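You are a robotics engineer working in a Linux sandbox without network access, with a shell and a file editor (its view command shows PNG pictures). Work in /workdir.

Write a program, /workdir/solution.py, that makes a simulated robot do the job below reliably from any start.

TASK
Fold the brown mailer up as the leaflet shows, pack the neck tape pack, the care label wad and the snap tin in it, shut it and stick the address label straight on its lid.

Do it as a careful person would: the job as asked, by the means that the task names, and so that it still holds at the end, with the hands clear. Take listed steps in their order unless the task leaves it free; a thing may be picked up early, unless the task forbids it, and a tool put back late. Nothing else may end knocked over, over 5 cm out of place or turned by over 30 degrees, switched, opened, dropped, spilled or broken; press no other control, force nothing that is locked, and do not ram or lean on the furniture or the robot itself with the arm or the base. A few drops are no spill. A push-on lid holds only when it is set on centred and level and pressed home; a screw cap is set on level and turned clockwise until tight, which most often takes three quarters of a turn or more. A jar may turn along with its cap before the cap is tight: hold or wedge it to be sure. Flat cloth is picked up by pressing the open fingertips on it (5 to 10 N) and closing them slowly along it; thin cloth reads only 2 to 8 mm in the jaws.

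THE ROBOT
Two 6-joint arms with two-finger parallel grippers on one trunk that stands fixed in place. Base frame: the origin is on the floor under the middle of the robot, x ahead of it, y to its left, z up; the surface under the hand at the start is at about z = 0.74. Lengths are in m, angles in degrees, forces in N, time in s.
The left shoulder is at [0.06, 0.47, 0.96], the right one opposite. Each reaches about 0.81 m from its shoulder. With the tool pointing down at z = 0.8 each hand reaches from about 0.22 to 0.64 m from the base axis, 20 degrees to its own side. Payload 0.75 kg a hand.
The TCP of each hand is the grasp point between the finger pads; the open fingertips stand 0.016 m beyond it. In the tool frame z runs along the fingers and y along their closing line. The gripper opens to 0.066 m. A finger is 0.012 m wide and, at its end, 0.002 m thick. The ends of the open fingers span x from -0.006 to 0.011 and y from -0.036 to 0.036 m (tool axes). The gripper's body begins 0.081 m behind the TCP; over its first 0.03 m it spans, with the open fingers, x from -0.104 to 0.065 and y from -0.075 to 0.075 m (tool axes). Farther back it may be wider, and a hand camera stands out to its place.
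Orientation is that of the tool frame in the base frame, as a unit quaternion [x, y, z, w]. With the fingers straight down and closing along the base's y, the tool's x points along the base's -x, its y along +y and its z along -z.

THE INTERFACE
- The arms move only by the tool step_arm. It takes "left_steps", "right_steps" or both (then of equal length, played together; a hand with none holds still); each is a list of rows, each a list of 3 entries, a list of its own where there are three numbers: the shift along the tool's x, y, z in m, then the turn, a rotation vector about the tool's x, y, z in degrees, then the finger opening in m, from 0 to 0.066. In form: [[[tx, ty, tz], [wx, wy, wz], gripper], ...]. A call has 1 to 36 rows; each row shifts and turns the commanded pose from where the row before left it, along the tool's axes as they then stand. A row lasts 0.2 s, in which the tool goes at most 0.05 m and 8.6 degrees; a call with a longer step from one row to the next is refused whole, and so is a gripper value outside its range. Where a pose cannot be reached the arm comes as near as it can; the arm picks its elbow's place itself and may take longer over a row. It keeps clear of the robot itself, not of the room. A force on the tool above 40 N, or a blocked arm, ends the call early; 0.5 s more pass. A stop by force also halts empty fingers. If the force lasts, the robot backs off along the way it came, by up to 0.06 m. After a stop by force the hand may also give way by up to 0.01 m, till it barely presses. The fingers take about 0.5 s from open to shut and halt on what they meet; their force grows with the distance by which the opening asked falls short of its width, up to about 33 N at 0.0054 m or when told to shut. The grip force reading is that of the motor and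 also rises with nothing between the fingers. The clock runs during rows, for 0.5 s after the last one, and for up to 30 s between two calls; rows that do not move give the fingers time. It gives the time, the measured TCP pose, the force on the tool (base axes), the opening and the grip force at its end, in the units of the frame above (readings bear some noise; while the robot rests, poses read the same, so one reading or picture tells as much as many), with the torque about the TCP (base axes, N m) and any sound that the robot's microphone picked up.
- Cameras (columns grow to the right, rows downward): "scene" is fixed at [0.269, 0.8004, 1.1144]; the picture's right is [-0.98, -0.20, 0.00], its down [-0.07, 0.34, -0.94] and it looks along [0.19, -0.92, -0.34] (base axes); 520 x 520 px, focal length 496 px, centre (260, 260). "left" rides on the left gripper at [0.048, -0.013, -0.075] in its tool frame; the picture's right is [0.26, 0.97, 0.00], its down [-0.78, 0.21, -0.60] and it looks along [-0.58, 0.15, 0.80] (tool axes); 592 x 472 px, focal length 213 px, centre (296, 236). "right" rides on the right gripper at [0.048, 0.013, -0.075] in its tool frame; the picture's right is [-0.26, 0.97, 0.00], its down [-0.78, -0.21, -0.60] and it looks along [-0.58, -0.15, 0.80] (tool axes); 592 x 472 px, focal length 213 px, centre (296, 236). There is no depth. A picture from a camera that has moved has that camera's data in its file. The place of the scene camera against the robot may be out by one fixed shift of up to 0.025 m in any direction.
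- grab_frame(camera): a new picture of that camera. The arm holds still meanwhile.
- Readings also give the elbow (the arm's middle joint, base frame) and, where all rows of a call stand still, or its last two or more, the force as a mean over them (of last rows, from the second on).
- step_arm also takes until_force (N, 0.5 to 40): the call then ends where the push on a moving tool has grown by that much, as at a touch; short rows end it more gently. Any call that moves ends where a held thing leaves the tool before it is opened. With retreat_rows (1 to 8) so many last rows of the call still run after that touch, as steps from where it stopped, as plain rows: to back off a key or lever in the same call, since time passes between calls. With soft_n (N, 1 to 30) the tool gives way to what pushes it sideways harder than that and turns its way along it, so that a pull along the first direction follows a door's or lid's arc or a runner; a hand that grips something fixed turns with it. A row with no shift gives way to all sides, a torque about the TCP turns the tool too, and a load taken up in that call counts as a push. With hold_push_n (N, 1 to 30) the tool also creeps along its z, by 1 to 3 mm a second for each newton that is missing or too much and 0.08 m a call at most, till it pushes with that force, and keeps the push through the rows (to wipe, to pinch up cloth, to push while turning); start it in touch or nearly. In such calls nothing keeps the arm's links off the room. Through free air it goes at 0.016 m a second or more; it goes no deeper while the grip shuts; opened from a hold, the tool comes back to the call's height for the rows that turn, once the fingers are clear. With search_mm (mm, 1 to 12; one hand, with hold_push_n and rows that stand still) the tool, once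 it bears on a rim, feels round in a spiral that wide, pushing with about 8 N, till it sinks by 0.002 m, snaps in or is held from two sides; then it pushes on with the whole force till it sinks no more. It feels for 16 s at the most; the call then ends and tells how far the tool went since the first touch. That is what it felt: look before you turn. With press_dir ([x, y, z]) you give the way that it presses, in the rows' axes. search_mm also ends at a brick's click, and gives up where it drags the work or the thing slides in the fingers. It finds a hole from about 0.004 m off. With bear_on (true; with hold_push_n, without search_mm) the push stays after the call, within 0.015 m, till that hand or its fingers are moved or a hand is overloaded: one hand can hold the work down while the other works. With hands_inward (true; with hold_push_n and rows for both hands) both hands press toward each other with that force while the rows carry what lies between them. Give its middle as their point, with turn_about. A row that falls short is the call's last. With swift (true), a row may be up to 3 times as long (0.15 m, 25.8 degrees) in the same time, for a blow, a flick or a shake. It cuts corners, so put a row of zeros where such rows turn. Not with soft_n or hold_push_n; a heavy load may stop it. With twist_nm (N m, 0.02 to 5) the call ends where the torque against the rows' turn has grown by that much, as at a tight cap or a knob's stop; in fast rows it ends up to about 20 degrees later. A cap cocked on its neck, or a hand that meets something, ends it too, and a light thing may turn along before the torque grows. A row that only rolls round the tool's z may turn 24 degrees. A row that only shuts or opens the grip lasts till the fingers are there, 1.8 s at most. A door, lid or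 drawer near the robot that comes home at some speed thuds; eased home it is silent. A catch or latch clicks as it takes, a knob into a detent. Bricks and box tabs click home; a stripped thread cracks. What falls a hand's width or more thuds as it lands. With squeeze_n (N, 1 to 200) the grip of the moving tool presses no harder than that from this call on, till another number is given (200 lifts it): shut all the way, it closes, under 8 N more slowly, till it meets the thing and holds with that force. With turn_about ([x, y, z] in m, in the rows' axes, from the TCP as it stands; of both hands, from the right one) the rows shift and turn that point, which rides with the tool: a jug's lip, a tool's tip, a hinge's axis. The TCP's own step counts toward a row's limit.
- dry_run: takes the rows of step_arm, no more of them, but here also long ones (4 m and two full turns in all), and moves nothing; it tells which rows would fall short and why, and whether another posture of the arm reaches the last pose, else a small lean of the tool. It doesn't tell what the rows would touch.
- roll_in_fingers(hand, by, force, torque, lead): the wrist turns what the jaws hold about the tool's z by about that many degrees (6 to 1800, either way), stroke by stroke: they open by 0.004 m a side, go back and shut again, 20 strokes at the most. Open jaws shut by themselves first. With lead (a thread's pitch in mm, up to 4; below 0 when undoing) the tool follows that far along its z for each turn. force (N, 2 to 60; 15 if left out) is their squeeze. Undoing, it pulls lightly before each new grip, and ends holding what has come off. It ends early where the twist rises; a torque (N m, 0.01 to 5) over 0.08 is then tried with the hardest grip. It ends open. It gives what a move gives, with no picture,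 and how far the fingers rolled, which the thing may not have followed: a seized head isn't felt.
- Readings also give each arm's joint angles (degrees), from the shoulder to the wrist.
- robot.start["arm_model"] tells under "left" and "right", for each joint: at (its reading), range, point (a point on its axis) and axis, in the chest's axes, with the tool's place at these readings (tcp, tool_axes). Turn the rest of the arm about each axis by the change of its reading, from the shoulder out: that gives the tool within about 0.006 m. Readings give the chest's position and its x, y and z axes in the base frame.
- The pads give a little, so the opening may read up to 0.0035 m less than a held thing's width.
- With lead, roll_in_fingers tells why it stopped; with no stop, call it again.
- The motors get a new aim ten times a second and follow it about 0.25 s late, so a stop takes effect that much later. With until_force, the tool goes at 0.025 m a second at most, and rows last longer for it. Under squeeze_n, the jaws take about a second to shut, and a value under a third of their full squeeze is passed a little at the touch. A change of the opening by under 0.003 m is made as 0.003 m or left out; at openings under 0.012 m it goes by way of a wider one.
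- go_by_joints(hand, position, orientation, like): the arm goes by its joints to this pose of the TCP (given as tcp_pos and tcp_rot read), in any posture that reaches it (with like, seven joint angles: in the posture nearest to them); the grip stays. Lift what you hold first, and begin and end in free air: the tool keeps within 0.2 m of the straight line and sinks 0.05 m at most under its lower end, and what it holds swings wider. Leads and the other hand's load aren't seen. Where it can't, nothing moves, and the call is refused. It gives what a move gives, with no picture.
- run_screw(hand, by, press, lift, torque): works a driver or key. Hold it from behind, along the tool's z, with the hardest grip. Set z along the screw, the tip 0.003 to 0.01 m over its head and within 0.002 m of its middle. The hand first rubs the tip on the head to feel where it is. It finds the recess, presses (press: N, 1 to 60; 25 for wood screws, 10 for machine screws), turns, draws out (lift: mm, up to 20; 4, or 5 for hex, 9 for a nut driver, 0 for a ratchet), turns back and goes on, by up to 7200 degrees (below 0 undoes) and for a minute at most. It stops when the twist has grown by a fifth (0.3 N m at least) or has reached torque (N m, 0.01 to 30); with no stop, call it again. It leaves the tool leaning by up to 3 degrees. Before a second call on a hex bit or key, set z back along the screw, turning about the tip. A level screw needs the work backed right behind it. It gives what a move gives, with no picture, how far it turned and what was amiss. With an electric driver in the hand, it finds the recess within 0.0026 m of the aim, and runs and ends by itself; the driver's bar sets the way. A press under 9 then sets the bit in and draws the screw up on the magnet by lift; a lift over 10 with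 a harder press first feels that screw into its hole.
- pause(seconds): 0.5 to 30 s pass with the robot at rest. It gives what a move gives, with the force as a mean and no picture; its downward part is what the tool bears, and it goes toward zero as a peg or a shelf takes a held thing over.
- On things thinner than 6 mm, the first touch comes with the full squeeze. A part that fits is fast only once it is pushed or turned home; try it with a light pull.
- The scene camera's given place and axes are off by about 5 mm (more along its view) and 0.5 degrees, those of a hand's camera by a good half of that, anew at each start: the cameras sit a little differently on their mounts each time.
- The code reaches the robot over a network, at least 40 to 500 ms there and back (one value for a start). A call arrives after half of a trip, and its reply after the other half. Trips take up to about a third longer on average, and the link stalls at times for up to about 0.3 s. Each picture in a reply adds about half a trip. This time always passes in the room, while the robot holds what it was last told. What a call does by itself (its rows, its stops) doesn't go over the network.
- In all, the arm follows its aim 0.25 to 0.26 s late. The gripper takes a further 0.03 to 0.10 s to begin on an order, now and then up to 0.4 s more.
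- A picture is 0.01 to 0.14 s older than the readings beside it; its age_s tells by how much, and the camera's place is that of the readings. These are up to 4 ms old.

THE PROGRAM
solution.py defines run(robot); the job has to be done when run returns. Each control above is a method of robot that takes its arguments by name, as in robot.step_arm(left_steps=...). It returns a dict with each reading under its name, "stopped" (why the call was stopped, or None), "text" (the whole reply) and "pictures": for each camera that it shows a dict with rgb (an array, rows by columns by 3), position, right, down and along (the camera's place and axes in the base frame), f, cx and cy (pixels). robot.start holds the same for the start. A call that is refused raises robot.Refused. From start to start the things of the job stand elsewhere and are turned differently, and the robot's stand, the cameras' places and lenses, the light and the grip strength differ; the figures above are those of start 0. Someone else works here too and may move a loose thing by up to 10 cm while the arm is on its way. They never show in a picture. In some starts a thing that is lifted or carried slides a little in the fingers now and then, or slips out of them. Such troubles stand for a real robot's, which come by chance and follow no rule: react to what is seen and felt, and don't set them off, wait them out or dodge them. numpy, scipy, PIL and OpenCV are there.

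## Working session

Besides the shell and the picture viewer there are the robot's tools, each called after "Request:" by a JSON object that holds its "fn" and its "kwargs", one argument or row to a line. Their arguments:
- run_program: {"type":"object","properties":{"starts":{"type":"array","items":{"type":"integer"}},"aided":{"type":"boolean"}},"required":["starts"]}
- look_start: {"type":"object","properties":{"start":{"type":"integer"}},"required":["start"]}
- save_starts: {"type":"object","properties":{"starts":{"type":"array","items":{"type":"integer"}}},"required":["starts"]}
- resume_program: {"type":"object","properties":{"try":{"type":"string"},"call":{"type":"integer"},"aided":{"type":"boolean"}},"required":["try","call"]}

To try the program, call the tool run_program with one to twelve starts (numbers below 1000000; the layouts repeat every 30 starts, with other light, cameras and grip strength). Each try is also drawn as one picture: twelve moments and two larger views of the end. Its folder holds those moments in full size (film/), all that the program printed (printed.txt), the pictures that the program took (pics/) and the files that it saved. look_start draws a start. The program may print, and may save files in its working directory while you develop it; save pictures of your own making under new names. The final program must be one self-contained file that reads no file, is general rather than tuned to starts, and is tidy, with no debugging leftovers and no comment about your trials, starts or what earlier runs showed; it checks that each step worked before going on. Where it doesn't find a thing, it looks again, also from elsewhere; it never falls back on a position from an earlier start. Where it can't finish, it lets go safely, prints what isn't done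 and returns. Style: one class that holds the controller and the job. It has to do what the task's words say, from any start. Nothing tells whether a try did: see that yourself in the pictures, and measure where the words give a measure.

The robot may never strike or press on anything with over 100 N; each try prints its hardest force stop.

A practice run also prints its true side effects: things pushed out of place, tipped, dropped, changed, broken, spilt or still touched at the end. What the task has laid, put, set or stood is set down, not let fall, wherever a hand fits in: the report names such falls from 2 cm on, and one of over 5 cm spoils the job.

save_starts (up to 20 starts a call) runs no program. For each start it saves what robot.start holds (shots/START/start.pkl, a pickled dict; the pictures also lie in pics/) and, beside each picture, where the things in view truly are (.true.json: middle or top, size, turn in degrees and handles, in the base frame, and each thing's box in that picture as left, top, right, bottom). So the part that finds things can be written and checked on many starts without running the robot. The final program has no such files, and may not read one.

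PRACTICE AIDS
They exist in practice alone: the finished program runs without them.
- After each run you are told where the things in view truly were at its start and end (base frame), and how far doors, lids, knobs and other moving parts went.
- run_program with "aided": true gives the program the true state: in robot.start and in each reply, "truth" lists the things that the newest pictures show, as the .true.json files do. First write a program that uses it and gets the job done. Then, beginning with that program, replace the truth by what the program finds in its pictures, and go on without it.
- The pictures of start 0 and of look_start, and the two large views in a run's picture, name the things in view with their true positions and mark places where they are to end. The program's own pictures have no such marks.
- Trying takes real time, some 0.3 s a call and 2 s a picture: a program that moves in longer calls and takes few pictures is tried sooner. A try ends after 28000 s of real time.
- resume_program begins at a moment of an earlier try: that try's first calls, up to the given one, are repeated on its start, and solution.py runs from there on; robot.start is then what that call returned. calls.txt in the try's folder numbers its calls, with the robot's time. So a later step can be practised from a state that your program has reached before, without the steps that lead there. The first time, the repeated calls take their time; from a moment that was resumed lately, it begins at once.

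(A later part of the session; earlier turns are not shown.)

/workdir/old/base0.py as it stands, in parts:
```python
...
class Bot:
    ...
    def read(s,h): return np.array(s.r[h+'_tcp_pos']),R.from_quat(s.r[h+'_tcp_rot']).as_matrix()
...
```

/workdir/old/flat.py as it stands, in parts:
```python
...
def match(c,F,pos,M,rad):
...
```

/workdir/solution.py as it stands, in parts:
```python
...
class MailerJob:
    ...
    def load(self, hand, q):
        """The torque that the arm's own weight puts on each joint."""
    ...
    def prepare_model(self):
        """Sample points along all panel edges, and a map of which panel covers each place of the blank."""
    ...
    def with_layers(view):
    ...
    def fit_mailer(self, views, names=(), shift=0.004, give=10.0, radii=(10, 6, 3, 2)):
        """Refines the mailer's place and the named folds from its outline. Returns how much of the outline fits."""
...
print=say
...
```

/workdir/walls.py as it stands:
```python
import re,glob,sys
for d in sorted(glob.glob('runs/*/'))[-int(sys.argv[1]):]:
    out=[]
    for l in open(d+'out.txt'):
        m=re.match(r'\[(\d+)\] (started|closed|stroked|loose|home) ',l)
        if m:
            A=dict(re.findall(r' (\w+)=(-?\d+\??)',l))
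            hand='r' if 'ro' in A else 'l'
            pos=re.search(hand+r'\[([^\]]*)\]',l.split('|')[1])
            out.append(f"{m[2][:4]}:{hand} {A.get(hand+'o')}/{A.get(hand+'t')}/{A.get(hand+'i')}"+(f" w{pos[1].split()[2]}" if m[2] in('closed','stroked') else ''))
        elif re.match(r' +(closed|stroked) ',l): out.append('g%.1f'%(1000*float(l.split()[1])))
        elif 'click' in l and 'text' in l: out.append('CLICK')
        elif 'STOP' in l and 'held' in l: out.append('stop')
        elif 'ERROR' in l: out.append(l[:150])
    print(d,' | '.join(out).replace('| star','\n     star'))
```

```bash
cd /workdir && cat src/f_lid.py src/h_label.py
```

```text
    # ---------------------------------------------------------------- lid flaps and shutting

    def bend_flap(self, hand, flap, spot, skews, camera, angle):
        """Pinches a flap of the lid and turns it inward; it springs back to a good half of the angle."""
        name = flap if flap == "tuck" else f"{hand} {flap}"

        def hold(fold, gap=0.0):
            skew = np.interp(fold, (0, 110), skews)
            turn = pointing((-sin(skew), -cos(skew), 0), camera * np.array([-cos(skew), sin(skew), 0]))
            panel = name.replace("right", "left")
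            return self.riding(pose((*spot, 1.5), turn, gap), panel, {**self.angles, panel: fold})

        start = hold(self.angles[name], 40)
        self.reach(hand, drawn_back(start, 0.05))
        self.play(hand, start, speed=0.08)
        self.pinch(hand, flap)
        self.play(hand, *map(hold, np.linspace(self.angles[name], angle, 7)), speed=0.06, free=False, wait=10)
        self.snap(name, hand)  #D
        self.angles[name] = 0.56 * angle
        self.play(hand, *map(hold, np.linspace(angle, self.angles[name], 4)), speed=0.06, free=False)
        self.grip(hand, 24)
        self.move({hand: drawn_back(self.aim[hand], 0.05)})

    def crimp_wing(self, hand, angle):
        """Pushes a wing over and squeezes it against the lid, with one finger behind the lid."""
        def squeeze(fold, radius=40.0, play=0.0):
            v, w = 81.6 + radius * cos(fold) + 1.5 * sin(fold), 1.5 + radius * sin(fold) - 1.5 * cos(fold)
            turn = pointing((-sin(20), -cos(20), 0), np.array([-1.0, 0, 0]))
            return self.riding(pose((186, v + 2, w), turn, w + play, finger=np.sign(turn[2, 1])), "lid", self.angles)

        start = squeeze(self.angles[f"{hand} wing"] - 22, play=22)
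        self.reach(hand, drawn_back(start, 0.03))
        self.play(hand, start, *[squeeze(fold, play=12) for fold in np.linspace(self.angles[f"{hand} wing"], 118, 5)],
                  speed=0.05, free=False)
        self.snap("pushed", hand)  #D
        self.play(hand, *map(squeeze, np.linspace(122, angle, 6)), speed=0.02, free=False, wait=2)
        self.say("crimp", self.reading[f"{hand}_finger_gap"], self.aim[hand].gap)  #D
        self.wait(10)
        self.snap("crimped", hand)  #D
        self.play(hand, *[squeeze(fold, play=8) for fold in (150, 135, 120, 100, 80)], speed=0.05, free=False)
        self.move({hand: drawn_back(self.aim[hand], 0.04)})
        self.angles[f"{hand} wing"] = 0.595 * angle

    def fold_lid_flaps(self, hand):
        """Folds in the wing on this side, and with the left hand the tuck flap too."""
        wing = f"{hand} wing"
        self.stand_by(hand)
        self.hold_wall(OTHER[hand])
        self.glance([hand], {"lid": (-45, -10), wing: (self.angles[wing] - 20, self.angles[wing] + 20)})
        if hand == "left" and self.angles["tuck"] < 45:
            self.bend_flap(hand, "tuck", (271, 58), (25, 20), -1, 115)
            self.stand_by(hand)
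            self.glance([hand], {"lid": (-45, -10), "tuck": (40, 90), wing: (0, 30)})
        if self.angles[wing] < 45:
            self.bend_flap(hand, "wing", (186, 122), (55, 25), 1, 105)
        self.crimp_wing(hand, 160)
        self.leave_wall(OTHER[hand])
        self.observe({"lid": (-45, -10), "tuck": (40, 90), wing: (60, 120)})
        self.check(self.angles[wing] > 85, f"the {wing} did not stay folded")

    def pin_wall(self, hand):
        """Presses on top of a side wall from outside, clear of the wing that is to slide in beside it."""
        aim = pose((12, 89.5, 66.5), facing(-90, 38, -90), 0)
        self.reach(hand, drawn_back(aim, 0.05))
        self.play(hand, shifted(aim, UP * 0.006), speed=0.06)
        self.settle(hand)
        self.play(hand, aim, pushing(aim, 0, 0, -15), speed=0.02, free=False, wait=1)
        self.relax(hand)

    def shut_lid(self, hand):
        """Draws the lid forward, then nips lid and tuck flap so that the flap dips in behind the front wall."""
        def on(panel, u, lid, tuck=0.0):
            return 1000 * self.riding(pose((u, 34, 0), DOWN), panel, {"back": 90, "lid": lid, "tuck": tuck}).p

        def finger(spot, far, lean, gap):
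            turn = ry(-lean) @ facing(-90, 4)
            return pose(spot, turn, gap, finger=far * np.sign(turn[0, 1]))

        def draw(lid):
            return finger(on("lid", 211, lid) + (np.interp(lid, (0, 45), (10, 2)), 0, 0), -1, 0, 20)

        def nip(lid, tuck, force=0.0):
            chord = on("lid", 187, lid) - on("tuck", 266, lid, tuck)
            lean = max(-10, np.degrees(np.arctan2(chord[2], chord[0])))
            aim = finger(on("tuck", 266, lid, tuck), -1, lean, min(66, np.linalg.norm(chord)))
            return pushing(aim, *aim.turn[:, 2] * force)

        def shut(lid, lean=0):
            return pushing(finger(on("lid", 187, lid), 1, lean, 62), 0, 0, -3)

        behind = draw(self.angles["lid"] - 8)
        self.reach(hand, drawn_back(behind, 0.085))
        self.play(hand, behind, speed=0.08)
        self.play(hand, *map(draw, np.linspace(self.angles["lid"], 52, 9)), speed=0.06, free=False, wait=10)
        self.snap("drawn", hand)  #D
        tuck = self.angles["tuck"]
        self.play(hand, draw(38), draw(24), shifted(draw(24), UP * 0.04), shifted(nip(24, tuck), UP * 0.02), speed=0.08)
        self.snap("over", hand, "scene")  #D
        for stage in ([nip(24, tuck), nip(35, tuck + 8, 1), nip(44, 80, 2)], [nip(47, 95, 3), nip(50, 108, 4), nip(52, 119, 5)],
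                      [nip(58, 119, 5), nip(65, 115, 5)], [shut(68, 15), shut(80, 8)], [shut(90), pushing(shut(90), 0, 0, -10)]):
            self.play(hand, *stage, speed=0.04, free=False, wait=2)
            self.snap("shutting", hand, "scene"); self.say("aim", 1000 * self.to_box(self.aim[hand].p), self.aim[hand].gap, self.reading[f"{hand}_finger_gap"])  #D

    # ---------------------------------------------------------------- the label

    @staticmethod
    def label_grip(along, height, gap=0.0):
        """The lower fingertip at the label's right end, in a frame under the label's middle with y along it."""
        turn = rz(90) @ ry(28) @ rz(-14) @ pointing((1, 0, 0), np.array([0, 1.0, 0]))
        return pose((-11, along, height), turn, gap, finger=-np.sign(turn[2, 1]))

    def peel_label(self):
        """Lifts the label's overhanging end on one finger, pinches it and peels the label off along its length."""
        def at(*stage):
            place = self.places["label"]
            return moved(self.label_grip(*stage), rz(place[2] + 90), (*place[:2], TABLE + FEEDER[2] / 1000))

        if self.rehearsal is not None:
            self.elsewhere += [at(-30, -13, 28), at(-10, 70)]
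            return
        for _ in range(4):
            x, y, _ = self.places["label"]
            self.travel("right", Aim(np.array([x - 0.015, y, TABLE + 0.15]), facing(10, 24), OPEN))
            gone = self.spot("right", "label")
            if gone < 0.02:
                break
            if gone == np.inf:
                self.locate("right", "label")
        under = at(-30, -13, 28)
        self.travel("right", drawn_back(under, 0.06))
        self.move({"right": drawn_back(under, 0.025)}, speed=0.05)
        self.settle("right")
        self.move({"right": under}, speed=0.03)
        self.move({"right": [at(-28, -4, 16), at(-27, 2, 9), at(-26.5, 7, 7)]}, speed=0.02, free=False)
        self.grip("right", 0)
        self.way_back["right"] = [at(-10, 70), at(-26.5, 7)]
        self.move({"right": [at(-26, 12), at(-22, 24), at(-16, 39), at(-10, 70)]}, speed=0.03, free=False)

    def hanging_label(self):
        """How the label hangs from the right hand: its shift from the usual place and its turn, or None if it is not there."""
        if self.rehearsal is not None:
            return np.zeros(3)
        view, middle = self.look("left"), self.tip("right")[0] + rz(self.box[2]) @ LABEL_HANGS
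        self.dump([view], "hang")  #D
        layers = self.tint(view, "white"), self.hidden(view, 1.0)
        corners = (self.solid("label", np.array([0, 0, 90])) - UP * TABLE) @ rx(-LABEL_DROOP).T

        def contrasts(x, reach):
            return self.contrast(view, *layers, middle + corners @ rz(self.box[2] + x[2]).T + (*x[:2], 0), reach)

        fits = []
        for x in map(np.array, product((-0.008, 0, 0.008), (0,), (-10, 0, 10))):
            for reach in (5.0, 2.5, 1.5):
                x = self.climb(lambda x: np.nansum(np.tanh(2 * contrasts(x, reach))), x, np.array([0.001, 0.001, 1.5]) * reach)
            fits.append(((contrasts(x, 2.0) > 0.1).mean(), x))
        share, x = max(fits, key=lambda fit: fit[0])
        self.say("hanging", share, x * (1000, 1000, 1))  #D
        return x if share > 0.55 else None

    def fetch_label(self):
        """Brings the label over the lid. Returns the place that the mailer would need for it to land square in the middle."""
        for _ in range(3):
            self.peel_label()
            for height in (70, 56):
                self.move({"right": self.placed(self.label_grip(-17, 65 + height), 1)}, speed=0.1)
                self.settle("right")
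                offset = self.hanging_label()
                if offset is not None:
                    return self.box - offset
            self.way_back.clear()
            self.locate("right", "label")
        raise Setback("the label did not come off its backing")

    def lay_label(self, box):
        """Rolls the label onto the lid from its free end, and pins that end while the fingers come away."""
        def at(along, height, gap=0.0):
            return self.placed(self.label_grip(along, 65 + height, gap), 1, box)

        self.move({"right": at(-17, 50)}, speed=0.05)
        self.settle("right")
        self.way_back.clear()
        self.move({"right": [at(-17, 38), at(-21, 29), at(-25, 18), at(-27, 8)]}, speed=0.02, free=False)
        pin = pose((0, 26, 65), facing(-90, 30), 20)
        self.reach("left", drawn_back(pin, 0.04))
        self.play("left", shifted(pin, UP * 0.005), speed=0.05)
        self.play("left", pushing(pin, 0, 0, -8), speed=0.02, free=False, wait=1)
        self.move({"right": at(-27, 7, 10)}, speed=0.02, free=False, wait=3)
        self.move({"right": at(-60, 7, 10)}, speed=0.02, free=False)
        self.move({"right": at(-90, 50, 10)}, speed=0.08)
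        self.stand_by("right")
        self.let_up("left", back=0.004)

    def press_label(self):
        """Dabs the label down all along; stroking would drag the box."""
        for along in np.linspace(38, -38, 9):
            dab = pose((0, along, 65), facing(-90, 30), 20)
            self.play("left", shifted(dab, UP * 0.008), speed=0.05, free=False)
            self.play("left", dab, pushing(dab, 0, 0, -9), speed=0.03, free=False, wait=2)
            self.play("left", shifted(dab, UP * 0.008), speed=0.03, free=False)
```

```bash
cd /workdir && for s in 0 6; do sed -n '/MARK wings/,/MARK packed/p' runs/106_start$s/out.txt | grep -v "see box\|  fit\|down box" | cut -c1-170; done; grep -h "hanging" runs/106_start*/out.txt; grep -h "find label" runs/106_start*/out.txt | cut -c1-150 | tail -32
```

```text
MARK wings call 473 t 995.1
    shift [374.4  30.    0.2] [340.  -0.   5.]
    pinch front wall 2.5
    STAGE 'pack') [340.9   1.3   5.1] ('left ease', 15)
[488] find neck tape pack [1.0, 1.0] [525.  204.6   8.1] err [ 2.  -2.4 -0.9] (0.756, 0, 0)
[491] find neck tape pack [1.0, 0.76] [525.1 204.6   8.1] err [ 2.1 -2.4 -0.9] (0.756, 0, 0)
    held neck tape pack 17 34.7
[506] find neck tape pack [1.0, 1.0] [345.9 -44.4   4.4] err [-1.1 -1.4 -0.6] (0.751, 0, 0)
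    in box neck tape pack [  0.9 -45.9] -0.7321624823860589
[511] find care label wad [1.0, 0.35] [497.5 339.8  15.6] err [ 2.5 -2.2 -0.4] (0.757, 0, 0)
[516] find care label wad [0.88, 0.36] [497.5 339.8  15.6] err [ 2.5 -2.2 -0.4] (0.757, 0, 0)
    held care label wad 17 27.400000000000002
[534] find care label wad [1.0, 1.0] [342.1  53.4   5.3] err [ 1.1 -0.6 -0.7] (0.752, 0, 0)
    in box care label wad [ 5.8 51.8] 0.20533751761394115
[539] find snap tin [1.0, 0.85] [507.2 272.2  12.8] err [ 3.2 -3.8  0.8] (0.757, 0, 0)
[542] find snap tin [0.85, 0.81] [507.2 272.6  -3.9] err [  3.2  -3.4 -15.9] (0.757, 0, 0)
    held snap tin 17 42.0
[559] find snap tin [1.0, 0.65] [345.7   7.3  -4.7] err [ -0.3  -0.7 -81.7] (0.752, 0, 0)
    in box snap tin [5.3 5.6] -9.794662482386059
MARK packed call 563 t 1155.2
MARK wings call 519 t 1026.8
    shift [284.1  66.    3.5] [320.  40.   5.]
    pinch front wall 2.3
    STAGE 'pack') [320.1  37.5   4.9] ('left ease', 18)
[535] find neck tape pack [0.96, 0.8] [543.7 313.   86.2] err [-4.3  1.   0.2] (0.756, 0, 0)
[537] find neck tape pack [1.0, 0.78] [543.5 312.6  86.2] err [-4.5  0.6  0.2] (0.756, 0, 0)
    held neck tape pack 17 34.7
[554] find neck tape pack [0.99, 0.97] [329.1  -8.7   5.3] err [-5.9  1.3 -0.7] (0.751, 0, 0)
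    in box neck tape pack [  5.  -46.9] 0.3849810890407639
[557] find care label wad [1.0, 0.31] [405.7 315.4  93.4] err [-4.3  1.4  0.4] (0.757, 0, 0)
[559] find care label wad [0.88, 0.39] [405.7 314.9  93.4] err [-4.3  0.9  0.4] (0.757, 0, 0)
    held care label wad 17 27.3
[576] find care label wad [1.0, 1.0] [318.5  89.6   5.3] err [-5.5 -0.4  0.3] (0.752, 0, 0)
    in box care label wad [ 2.9 52.1] 0.3849810890407639
[578] find snap tin [0.91, 0.86] [473.6 310.2 -10.7] err [-3.4  1.3 80.3] (0.757, 0, 0)
[580] find snap tin [0.91, 0.79] [473.3 310.2   2.2] err [ -3.7   1.3 -86.8] (0.757, 0, 0)
    held snap tin 17 41.7
  STOP 583 step_arm stopped in row 6 (left hand): the held thing left the tool; the commanded pose is now the measured one
[588] find snap tin [1.0, 0.8] [471.8 310.9 -11.6] err [-3.2  0.9 75.4] (0.757, 0, 0)
[591] find snap tin [0.95, 0.76] [471.2 310.5  10.7] err [ -3.8   0.5 -82.3] (0.757, 0, 0)
    held snap tin 17 41.7
[609] find snap tin [1.0, 0.65] [321.2  43.5  -2.4] err [-5.8 -0.5 79.6] (0.752, 0, 0)
    in box snap tin [1.6 5.9] -7.365018910959236
MARK packed call 613 t 1175.0
    hanging 0.95 [ 0.8  1.4 -0.6]
    hanging 0.95 [1.  0.4 0.7]
    hanging 0.95 [ 1.4 -0.9 -0.4]
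    hanging 0.95 [-0.5  3.   0.9]
    hanging 0.9375 [ 4.2 -1.5  0.5]
    hanging 0.95 [-5.7  9.6  0.3]
    hanging 0.95 [0.8 0.4 0.9]
    hanging 0.9375 [-1.8  4.6  0.7]
    hanging 0.9625 [-0.5  6.5  2.2]
    hanging 0.925 [ 5.6 -7.1  0.5]
[42] find label [0.97, 0.62] [ 369.3 -343.3  104.7] err [-2.7 -1.3 -0.3] (0.816, 0, 0)
[617] find label [1.0, 0.55] [ 368.7 -343.6  104.7] err [-3.3 -1.6 -0.3] (0.816, 0, 0)
[675] find label [1.0, 1.0] [349.2  27.5 100. ] err [-0.8 -2.5 -1. ] (0.804, 2, 0)
[42] find label [1.0, 0.65] [ 392.3 -200.6   87.2] err [-8.7  3.4 -0.8] (0.816, 0, 0)
[641] find label [1.0, 0.61] [ 392.  -200.    87.8] err [-9.   4.  -0.2] (0.816, 0, 0)
[697] find label [1.0, 1.0] [360.2  72.7  95.3] err [-9.8  2.7  0.3] (0.804, 2, 0)
[42] find label [0.97, 0.75] [ 377.3 -201.9  123.8] err [3.3 6.1 0.8] (0.816, 0, 0)
[667] find label [0.97, 0.57] [ 377.3 -201.9  124.3] err [3.3 6.1 1.3] (0.816, 0, 0)
[720] find label [1.0, 1.0] [344.2  79.7  89.1] err [-0.8  5.7  1.1] (0.804, 2, 0)
[42] find label [1.0, 0.55] [ 369.6 -338.4   82.8] err [ 0.6  0.6 -0.2] (0.816, 0, 0)
[663] find label [1.0, 1.0] [ 369.7 -338.4   82.2] err [ 0.7  0.6 -0.8] (0.816, 0, 0)
[722] find label [1.0, 1.0] [350.9  60.   93.8] err [ 0.9  1.  -0.2] (0.804, 2, 0)
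[44] find label [1.0, 0.65] [ 409.6 -193.3   63.2] err [ 2.6 -0.3  0.2] (0.816, 0, 0)
[632] find label [1.0, 0.73] [ 409.6 -193.3   63.4] err [ 2.6 -0.3  0.4] (0.816, 0, 0)
[693] find label [1.0, 1.0] [344.4  50.9  94. ] err [ 0.4 -2.1  0. ] (0.804, 2, 0)
[42] find label [1.0, 0.68] [ 357.6 -216.9  110.6] err [-6.4 -2.9 -2.4] (0.816, 0, 0)
[676] find label [1.0, 0.56] [ 357.  -217.9  111.9] err [-7.  -3.9 -1.1] (0.816, 0, 0)
[736] find label [0.99, 0.99] [398.  100.9 100.6] err [-6.  -0.1  0.6] (0.804, 2, 0)
[42] find label [0.95, 0.64] [ 358.5 -281.    85.7] err [ 3.5  2.  -0.3] (0.816, 0, 0)
[591] find label [1.0, 0.61] [ 358.1 -281.6   85.7] err [ 3.1  1.4 -0.3] (0.816, 0, 0)
[650] find label [1.0, 1.0] [350.8  57.4  94.4] err [2.8 1.4 0.4] (0.804, 2, 0)
[42] find label [1.0, 0.73] [ 395.6 -252.4   70. ] err [-4.4 -0.4  0. ] (0.816, 0, 0)
[652] find label [1.0, 0.82] [ 395.2 -252.4   70. ] err [-4.8 -0.4  0. ] (0.816, 0, 0)
[710] find label [1.0, 1.0] [320.2  32.9  94.4] err [-4.8  1.9  0.4] (0.804, 2, 0)
[42] find label [1.0, 0.55] [ 397.2 -325.8   71.1] err [ 4.2 -5.8 -0.9] (0.816, 0, 0)
[611] find label [1.0, 0.64] [ 397.6 -324.5   70.9] err [ 4.6 -4.5 -1.1] (0.816, 0, 0)
[668] find label [1.0, 1.0] [342.4  34.4  92.8] err [ 4.4 -3.6 -0.2] (0.804, 2, 0)
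[42] find label [1.0, 0.64] [ 411.3 -297.4  110. ] err [-0.7 -1.4  0. ] (0.816, 0, 0)
[601] find label [1.0, 0.49] [ 411.3 -296.5  110. ] err [-0.7 -0.5  0. ] (0.816, 0, 0)
[658] find label [1.0, 1.0] [305.6  30.8  90.9] err [-2.4 -3.2 -0.1] (0.804, 2, 0)
[38] find label [0.99, 0.62] [ 420.  -202.8  110.9] err [ 5.   3.2 -0.1] (0.816, 0, 0)
```

```bash
cd /workdir && grep -h "STOP" runs/106_start*/out.txt | sed -E 's/STOP [0-9]+//; s/row [0-9]+/row N/; s/[0-9.]+ ?(m|N)\b/X/g' | sort | uniq -c | sort -rn | cut -c1-200; grep -h "left the tool" runs/106_start*/trace.txt | awk '{print $3}' | sort | uniq -c; grep -h " text " runs/106_start*/out.txt | sed -E 's/text [0-9]+//; s/[0-9.]+/N/g' | sort | uniq -c | sort -rn | cut -c1-200 | head; python3 walls.py 12 2>&1 | cut -c1-220 | tail -40
```

```text
      1    step_arm stopped in row N (left hand): the held thing left the tool; the commanded pose is now the measured one
      1 pack_item>pick
     20    heard: click, click
runs/106_start0/ star:l 90/98/29 | g8.1 | clos:l 90/66/114 w22. | CLICK | g9.2 | stro:l 90/80/100 w8.4 | loos:l 90/80/99 | home:l 90/90/90 
     star:r 89/98/26 | g8.1 | clos:r 90/65/115 w23.3 | CLICK | g9.2 | stro:r 90/80/100 w6.9 | loos:r 90/80/99 | home:r 90/90/90
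runs/106_start1/ star:l 90/93/33 | g8.2 | clos:l 90/64/116 w21.2 | CLICK | g9.3 | stro:l 90/80/100 w7.7 | loos:l 90/80/99 | home:l 90/92/88 
     star:r 90/96/28 | g8.2 | clos:r 90/63/117 w24.5 | CLICK | g9.3 | stro:r 90/81/100 w8.7 | loos:r 90/81/99 | home:r 90/89/91
runs/106_start10/ ERROR Setback('the left hand cannot reach [ 0.3 -0.   0.8]') run:2114 > nextstep:2113 > go:2096 > find_everything:1927 > survey:1087 > sight_blank:107
runs/106_start12/ star:l 87/88/42 | g8.0 | clos:l 90/67/113 w22.4 | g9.1 | stro:l 90/79/101 w8.8 | loos:l 90/79/100 | CLICK | g8.4 | clos:l 90/78/102 w21.1 | g9.1 | stro:l 90/78/102 w8.9 | loos:l 90/78/101 | home:l 90/89
     star:r 89/98/25 | g8.0 | clos:r 90/67/113 w23.7 | CLICK | g9.1 | stro:r 90/80/100 w8.1 | loos:r 90/80/99 | home:r 90/91/90
runs/106_start13/ star:l 89/98/23 | g8.1 | clos:l 90/66/114 w21.1 | CLICK | g9.2 | stro:l 90/80/100 w8.3 | loos:l 90/80/99 | home:l 90/92/89 
     star:r 90/91/35 | g8.1 | clos:r 90/66/114 w22.2 | CLICK | g9.2 | stro:r 90/80/100 w6.4 | loos:r 90/80/99 | home:r 90/90/91
runs/106_start14/ star:l 87/91/32 | g8.3 | clos:l 90/91?/113 w21.1 | CLICK | g9.2 | stro:l 90/80/100 w8.7 | loos:l 90/80/99 | home:l 90/92/89 
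     star:r 90/99/27 | g8.3 | clos:r 90/68/112 w18.8 | CLICK | g9.2 | stro:r 90/80/100 w7.7 | loos:r 90/80/99 | home:r 90/90/90
runs/106_start17/ star:l 88/90/30 | g8.1 | clos:l 90/67/113 w20.6 | CLICK | g9.3 | stro:l 90/80/100 w6.2 | loos:l 90/80/99 | home:l 90/90/90 
     star:r 90/92/34 | g8.1 | clos:r 90/70?/110 w21.5 | CLICK | g9.3 | stro:r 90/70?/100 w5.7 | loos:r 90/80/99 | home:r 90/88/92
runs/106_start5/ star:l 90/2?/36 | g8.3 | clos:l 90/2?/113 w21.6 | CLICK | g9.3 | stro:l 90/2?/100 w7.9 | loos:l 90/80/99 | home:l 90/91/90 
     star:r 86/86/35 | g8.3 | clos:r 90/68/112 w22.6 | CLICK | g9.5 | stro:r 90/80/100 w8.6 | loos:r 90/80/99 | home:r 90/90/90
runs/106_start6/ star:l 89/91/32 | g8.6 | clos:l 90/68/112 w21.7 | CLICK | g9.4 | stro:l 90/80/100 w8. | loos:l 90/80/99 | home:l 90/81/98 
     star:r 90/1?/34 | g8.6 | clos:r 90/1?/112 w20.6 | CLICK | g9.4 | stro:r 90/1?/100 w5.4 | loos:r 90/81/99 | home:r 90/90/90 | stop
runs/106_start7/ star:l 90/98/21 | g8.0 | clos:l 90/67/113 w24.2 | CLICK | g9.5 | stro:l 90/80/100 w9.5 | loos:l 90/80/99 | home:l 90/91/89 
     star:r 90/96/30 | g8.0 | clos:r 90/68/112 w21.2 | CLICK | g9.1 | stro:r 90/80/100 w6.9 | loos:r 90/80/99 | home:r 90/91/90
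runs/106_start8/ star:l 90/9?/22 | g8.1 | clos:l 90/9?/116 w21. | CLICK | g9.2 | stro:l 90/80/100 w8.7 | loos:l 90/80/99 | home:l 90/91/89 
     star:r 90/93/30 | g8.1 | clos:r 90/63/116 w23.2 | CLICK | g9.2 | stro:r 90/80/100 w8.7 | loos:r 90/80/99 | home:r 90/90/90
runs/106_start9/ ERROR Setback('the right hand missed the front wall') run:2114 > nextstep:2113 > go:2096 > persist:1924 > perform:1913 > raise_walls:1387 > take_front
```

```bash
cd /workdir && grep -h "press_home" -A1 runs/106_start6/trace.txt | cut -c1-130; for s in 0 1 5 7 8 12 13 14 17; do grep -h "press_home>press_on" -A1 runs/106_start$s/trace.txt | grep relax | cut -c1-130; done; grep -n "home box\|loose box" -B3 runs/106_start6/out.txt | cut -c1-240 | head -12
```

```text
356 t712 press_home>press_on lx3 [-0.5 88.1 75.6] F[ 1 -2  3] g44.1 
357 t714 press_home>press_on lx5 [-2.6 90.  68.6] F[ 2 -2 31] g42.9 
358 t714 press_on>relax lx1 [-2.6 90.  68.9] F[ 5 -4 19] g42.5 
359 t717 press_home>wait lx0 [-2.7 90.6 68.7] F[ 4 -2 19] g42.5 rx0 [ -23.2 -195.   164.5] F[0 0 0] g65.5 
361 t719 press_home>let_up lx4 [-2.2 88.2 76.1] F[ 0  0 -5] g44.1 
362 t720 press_home>let_up lx3 [-11.2  88.7 133.9] F[ 0  0 -4] g44.1 
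363 t723 stand_by>travel lx11 [-19.5 190.5 168.6] F[ 6 -4  0] g65.9 
--
437 t848 press_home>press_on rx3 [ -2.8 -90.2  73.6] F[1 2 3] g44.1 
438 t850 press_home>press_on rx5 [ -4.1 -90.5  68.9] F[ 4  4 28] g42.5 
439 t851 press_on>relax rx1 [ -3.9 -91.2  69. ] F[ 1  0 20] g42.9 
440 t854 press_home>wait lx0 [-21.9 190.6 168.1] F[ 1 -1 -1] g65.5 rx0 [ -4.2 -90.7  69.2] F[ 1 -2 17] g42.9 
442 t855 press_home>let_up rx4 [ -3.5 -89.5  74.2] F[ 0 -1 -5] g44.1 
443 t856 press_home>let_up rx3 [-15. -89. 133.] F[ 0 -2 -4] g44.1 
444 t857 stand_by>travel lx2 [-21.8 190.4 168.3] F[-2  1 -2] g65.5 
315 t667 press_on>relax lx1 [-5.2 90.4 69.7] F[ 2  2 17] g43.1 
392 t812 press_on>relax rx1 [ -6.7 -89.5  68.9] F[ 1  0 19] g43.1 
359 t834 press_on>relax lx1 [-6.  90.5 69. ] F[-1  0 16] g43.0 
436 t995 press_on>relax rx1 [ -6.  -90.3  68.4] F[ 4  3 18] g43.4 
306 t667 press_on>relax lx1 [-5.1 89.2 69.6] F[ 3 -4 22] g43.2 
386 t817 press_on>relax rx1 [ -5.5 -88.4  70.1] F[ 4  3 22] g42.9 
330 t681 press_on>relax lx1 [-2.4 89.3 69.1] F[ 6 -4 20] g43.0 
406 t814 press_on>relax rx1 [ -6.6 -88.4  70.4] F[ 2  0 21] g43.4 
345 t718 press_on>relax lx1 [-7.9 88.  68.9] F[ 2 -1 19] g43.3 
413 t836 press_on>relax rx1 [ -6.2 -89.2  68.6] F[ 1  2 18] g43.5 
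381 t786 press_on>relax lx1 [-8.  89.1 68.2] F[ 2  0 20] g43.3 
461 t936 press_on>relax rx1 [ -6.  -88.9  69.9] F[ 2  4 20] g43.3 
356 t728 press_on>relax lx1 [-7.5 89.8 68.1] F[ 3 -3 16] g43.5 
437 t870 press_on>relax rx1 [ -5.1 -89.1  70.5] F[ 0 -7 19] g42.9 
353 t806 press_on>relax lx1 [-7.4 88.4 68.2] F[ 2  0 18] g42.9 
423 t941 press_on>relax rx1 [ -8.4 -88.9  69.3] F[ 2  1 20] g43.6 
384 t853 press_on>relax lx1 [-6.  88.6 69. ] F[ 4 -2 19] g42.8 
464 t1012 press_on>relax rx1 [ -4.1 -90.   69.8] F[ 6  5 22] g43.4 
111-  text 345 heard: click, click
112-    stroked 0.0094
113-[346] stroked box [0.317, 0.044, 0.741] 7 t0 F=89 B=89 L=-28 lfe=90 lbe=90 rfe=84? rbe=87? lo=90 lt=80 li=100 lw=14 rw=1 | l[-0.6 92.7  8. ] F[0 0 5] r[ -21.2 -190.3  166.4] F[ 0 -1  2]
114:[349] loose box [0.318, 0.044, 0.741] 6 t0 F=89 B=89 L=-28 lfe=90 lbe=90 rfe=84? rbe=87? lo=90 lt=80 li=99 lw=14 rw=1 | l[-1.9 91.7 21.7] F[-3  6  1] r[ -21.8 -190.3  165.9] F[-1  0  1]
115-[354] see box [0.318, 0.044, 0.741] 6 t0 F=89? B=89? L=-28? lfe=90 lbe=90? rfe=84 rbe=87 lo=90 lt=80 li=99 lw=14 rw=1 | l[-17.3 186.9 169.2] F[ 5 -4 -2] r[ -22.8 -194.6  165.1] F[1 0 0]
116-      fit 0.95 [312.4  45.3   6.5] {'lid': -25.3}
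117:[360] home box [0.318, 0.044, 0.741] 6 t0 F=89 B=89 L=-28 lfe=90 lbe=90? rfe=84? rbe=87? lo=90 lt=81 li=98 lw=14 rw=1 | l[-2.7 90.6 68.7] F[ 4 -2 19] r[ -23.2 -195.   164.5] F[0 0 0]
--
139-  text 426 heard: click, click
140-    stroked 0.0094
141-[427] stroked box [0.286, 0.062, 0.741] 4 t0 F=89 B=89 L=-27 lfe=90? lbe=90? rfe=90 rbe=90 lo=90? lt=81 li=98? ro=90 rt=1? ri=100 lw=14 rw=1 | l[-23.  190.  167.4] F[ 3 -2 -1] r[ -4.4 -94.2   5.4] F[1 0 6]
142:[430] loose box [0.286, 0.064, 0.741] 3 t0 F=89 B=89 L=-27 lfe=90? lbe=90? rfe=90 rbe=90 lo=90? lt=81? li=98? ro=90 rt=81 ri=99 lw=14 rw=1 | l[-23.1 190.1 167.6] F[ 2 -1 -2] r[ -4.1 -90.3  20. ] F[ -3 -10   1]
```

```bash
cd /workdir && cat > vt4.py <<'E'
import pickle,glob,re,sys,numpy as np
from multiprocessing import Pool
import solution as S
def mk(D):
    d=pickle.load(open(D+'/cal.pkl','rb'))['d']
    j=S.MailerJob.__new__(S.MailerJob); j.__dict__.update(d); j.prepare_model(); return j
def one(D):
    out=[]
    try: j=mk(D)
    except Exception: return out
    L=open(D+'/out.txt').read().split('\n'); prev=None
    for i,l in enumerate(L):
        m=re.match(r'\[(\d+)\] see',l)
        if not m: continue
        n=int(m[1]); f=re.search(r"\{'(\w+ (?:wing|inner))': ([-\d.]+)\}",L[i+1])
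        if f and prev:
            V,box,ang,T=pickle.load(open(f'{D}/view{n}.pkl','rb')); box0=pickle.load(open(f'{D}/view{prev}.pkl','rb'))[1]
            V=[j.with_layers(v) for v in V]; flap=f[1]; h=flap.split()[0]
            tr=T[f'{h} lid wing']['now'] if 'wing' in flap else T[f'{h} inner wall']['now']+T[f'{h} wall top']['now']+T[f'{h} outer wall']['now']
            r=[]
            for a0 in (0,20):
                j.box=box0.copy(); j.angles={**ang,flap:a0}
                sh=j.fit_mailer(V,[flap],radii=(20,12,6,3,2)); r.append(f'{a0}: {j.angles[flap]:5.1f} sh {sh:.2f} dv {1000*(j.box-box0)[1]:5.1f}')
            out.append(f'{D[-7:]} {n} {flap:11s} true {tr:5.1f} was {f[2]:>5s} | '+' | '.join(r))
        prev=n
    return out
for o in Pool(8).map(one,sorted(glob.glob('runs/106_*'))):
    for l in o:
        if 'wing' not in l: print(l)
E
python3 vt4.py
```

```text
_start0 274 left inner  true  17.7 was  18.3 | 0:  18.1 sh 0.80 dv  -1.6 | 20:  18.3 sh 0.81 dv  -1.6
_start0 349 right inner true  15.2 was  16.5 | 0:  16.2 sh 0.90 dv   2.3 | 20:  16.4 sh 0.90 dv   2.2
_start1 318 left inner  true  17.0 was  18.4 | 0:  18.0 sh 0.86 dv  -3.9 | 20:  18.2 sh 0.86 dv  -3.9
_start1 393 right inner true  16.9 was  17.8 | 0:  17.6 sh 0.77 dv   2.0 | 20:  17.8 sh 0.77 dv   1.9
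start12 331 left inner  true  20.1 was  20.9 | 0:  20.7 sh 0.86 dv  -2.0 | 20:  20.8 sh 0.87 dv  -1.9
start12 418 right inner true   4.4 was  10.9 | 0:  10.7 sh 0.69 dv   3.1 | 20:  11.4 sh 0.69 dv   3.1
start13 299 left inner  true   2.2 was   9.0 | 0:   7.5 sh 0.83 dv  -3.7 | 20:   8.2 sh 0.85 dv  -3.7
start13 307 left inner  true   2.9 was   9.9 | 0:   9.9 sh 0.78 dv  -1.1 | 20:  10.6 sh 0.79 dv  -1.1
start13 315 left inner  true   3.5 was  11.6 | 0:  10.8 sh 0.78 dv  -0.8 | 20:  11.6 sh 0.78 dv  -0.8
start13 394 right inner true  16.5 was  17.6 | 0:  17.3 sh 0.90 dv   1.0 | 20:  17.5 sh 0.91 dv   1.0
start14 294 left inner  true  17.0 was  17.7 | 0:  17.4 sh 0.84 dv  -3.7 | 20:  17.6 sh 0.84 dv  -3.7
start14 380 right inner true  15.3 was  18.7 | 0:  18.2 sh 0.86 dv   1.4 | 20:  18.6 sh 0.86 dv   1.3
start17 343 left inner  true  15.3 was  15.9 | 0:  15.6 sh 1.04 dv  -7.2 | 20:  15.7 sh 1.05 dv  -7.1
start17 421 right inner true  18.1 was  19.1 | 0:  18.9 sh 0.90 dv   1.6 | 20:  19.0 sh 0.89 dv   1.5
_start5 265 left inner  true  19.6 was  20.6 | 0:  20.4 sh 0.81 dv  -0.6 | 20:  20.6 sh 0.81 dv  -0.5
_start5 343 right inner true  14.8 was  16.3 | 0:  15.9 sh 0.85 dv   2.6 | 20:  16.1 sh 0.85 dv   2.7
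_start6 317 left inner  true  17.2 was  18.5 | 0:  18.1 sh 0.90 dv  -2.2 | 20:  18.4 sh 0.90 dv  -2.1
_start6 396 right inner true  18.0 was  19.1 | 0:  18.8 sh 0.81 dv  -0.1 | 20:  19.1 sh 0.81 dv  -0.2
_start7 253 left inner  true   4.4 was  13.8 | 0:   9.6 sh 0.81 dv  -3.6 | 20:  11.1 sh 0.82 dv  -3.6
_start7 289 left inner  true   5.7 was  23.0 | 0:  -3.1 sh 0.87 dv  -3.9 | 20:  -2.6 sh 0.90 dv  -4.0
_start7 363 right inner true  16.2 was  17.2 | 0:  16.7 sh 0.89 dv   2.2 | 20:  17.0 sh 0.89 dv   2.2
_start8 269 left inner  true   0.0 was  25.1 | 0:   2.1 sh 0.89 dv  -4.7 | 20:   2.4 sh 0.89 dv  -4.7
_start8 304 left inner  true   7.8 was  25.7 | 0:   1.7 sh 0.83 dv  -4.8 | 20:   2.1 sh 0.84 dv  -4.8
_start8 370 right inner true  18.0 was  19.1 | 0:  18.8 sh 0.89 dv   1.2 | 20:  19.0 sh 0.89 dv   1.2
```

```bash
cd /workdir && sed -i "s/if 'wing' not in l: print(l)/if 'wing' in l: print(l[:48],l[-27:])/" vt4.py && python3 vt4.py; cat ed.py; grep -n "carrying\|touching\|to_room" src/*.py | cut -c1-120
```

```text
_start0 76 left wing   true   0.1 was  -0.6 | 0:  20:  -0.6 sh 0.93 dv  -0.0
_start0 85 left wing   true   3.3 was   3.0 | 0:  20:   3.0 sh 0.93 dv   0.9
_start0 93 left wing   true  25.1 was  25.0 | 0:  20:  24.8 sh 0.90 dv   1.4
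_start1 89 left wing   true  21.0 was  20.7 | 0:  20:  20.5 sh 0.89 dv  -0.8
start12 104 left wing   true   2.4 was   2.6 | 0  20:   2.5 sh 0.92 dv   1.6
start12 112 left wing   true  28.8 was  28.8 | 0  20:  28.7 sh 0.91 dv   1.0
start13 104 left wing   true   0.4 was   0.4 | 0  20:   0.4 sh 0.91 dv  -0.7
start13 115 left wing   true  15.8 was  15.5 | 0  20:  15.4 sh 0.91 dv   0.5
start14 78 left wing   true  16.6 was  16.2 | 0:  20:  16.1 sh 0.92 dv   0.3
start17 106 left wing   true   0.1 was   0.1 | 0  20:   0.1 sh 0.93 dv   0.1
start17 115 left wing   true   1.3 was   1.6 | 0  20:   1.6 sh 0.92 dv   0.5
start17 126 left wing   true  27.9 was  28.4 | 0  20:  28.3 sh 0.94 dv   1.0
_start5 73 left wing   true   5.3 was   5.4 | 0:  20:   5.4 sh 0.93 dv  -0.5
_start5 84 left wing   true  24.8 was  25.0 | 0:  20:  24.9 sh 0.93 dv   0.7
_start6 76 left wing   true   0.0 was  -0.0 | 0:  20:  -0.0 sh 0.93 dv  -0.0
_start6 84 left wing   true   0.0 was   0.5 | 0:  20:   0.5 sh 0.95 dv   0.6
_start6 94 left wing   true   2.2 was   2.4 | 0:  20:   2.4 sh 0.91 dv   0.8
_start6 103 left wing   true  25.6 was  26.0 | 0  20:  25.9 sh 0.91 dv   0.7
_start7 75 left wing   true  17.9 was  18.5 | 0:  20:  18.3 sh 0.91 dv  -0.8
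_start8 75 left wing   true   1.3 was   1.1 | 0:  20:   1.0 sh 0.93 dv   0.2
_start8 86 left wing   true  25.0 was  24.9 | 0:  20:  24.8 sh 0.92 dv   1.1
_start9 86 left wing   true   0.0 was  -0.3 | 0:  20:  -0.4 sh 0.90 dv   0.3
_start9 94 left wing   true   0.0 was  -0.5 | 0:  20:  -0.5 sh 0.91 dv   1.1
_start9 105 left wing   true   0.0 was  -0.5 | 0  20:  -0.5 sh 0.92 dv   1.4
_start9 115 left wing   true   2.0 was   1.0 | 0  20:   1.1 sh 0.93 dv   0.3
_start9 126 left wing   true  27.7 was  27.5 | 0  20:  27.4 sh 0.91 dv   0.5
def sub(path, old, new, count=1):
    path = path if '/' in path or path.startswith(('dev','mock','plan','off')) else 'src/' + path
    s = open(path).read()
    assert s.count(old) >= 1, (path, old[:60], 'missing')
    assert count == 0 or s.count(old) == count, (path, old[:60], s.count(old))
    open(path, 'w').write(s.replace(old, new))
def between(path, start, end, new):
    path = path if '/' in path or path.startswith(('dev','mock','plan','off')) else 'src/' + path
    s = open(path).read()
    i = s.index(start); j = s.index(end, i + 1) if end else len(s)
    open(path, 'w').write(s[:i] + new + s[j:])
src/b1_arm.py:173:    def move(self, paths, speed=0.12, spin=35.0, wait=0, free=True, carrying=False, gently=False, **op
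src/b1_arm.py:176:        Springy card between the fingers can look like a lost load, so that only counts when carrying.
src/b1_arm.py:209:            if carrying or not row:
src/b2_room.py:45:    def touching(self, aim, panel, angles, inside=False):
src/c_see.py:52:    def to_room(self, point):
```

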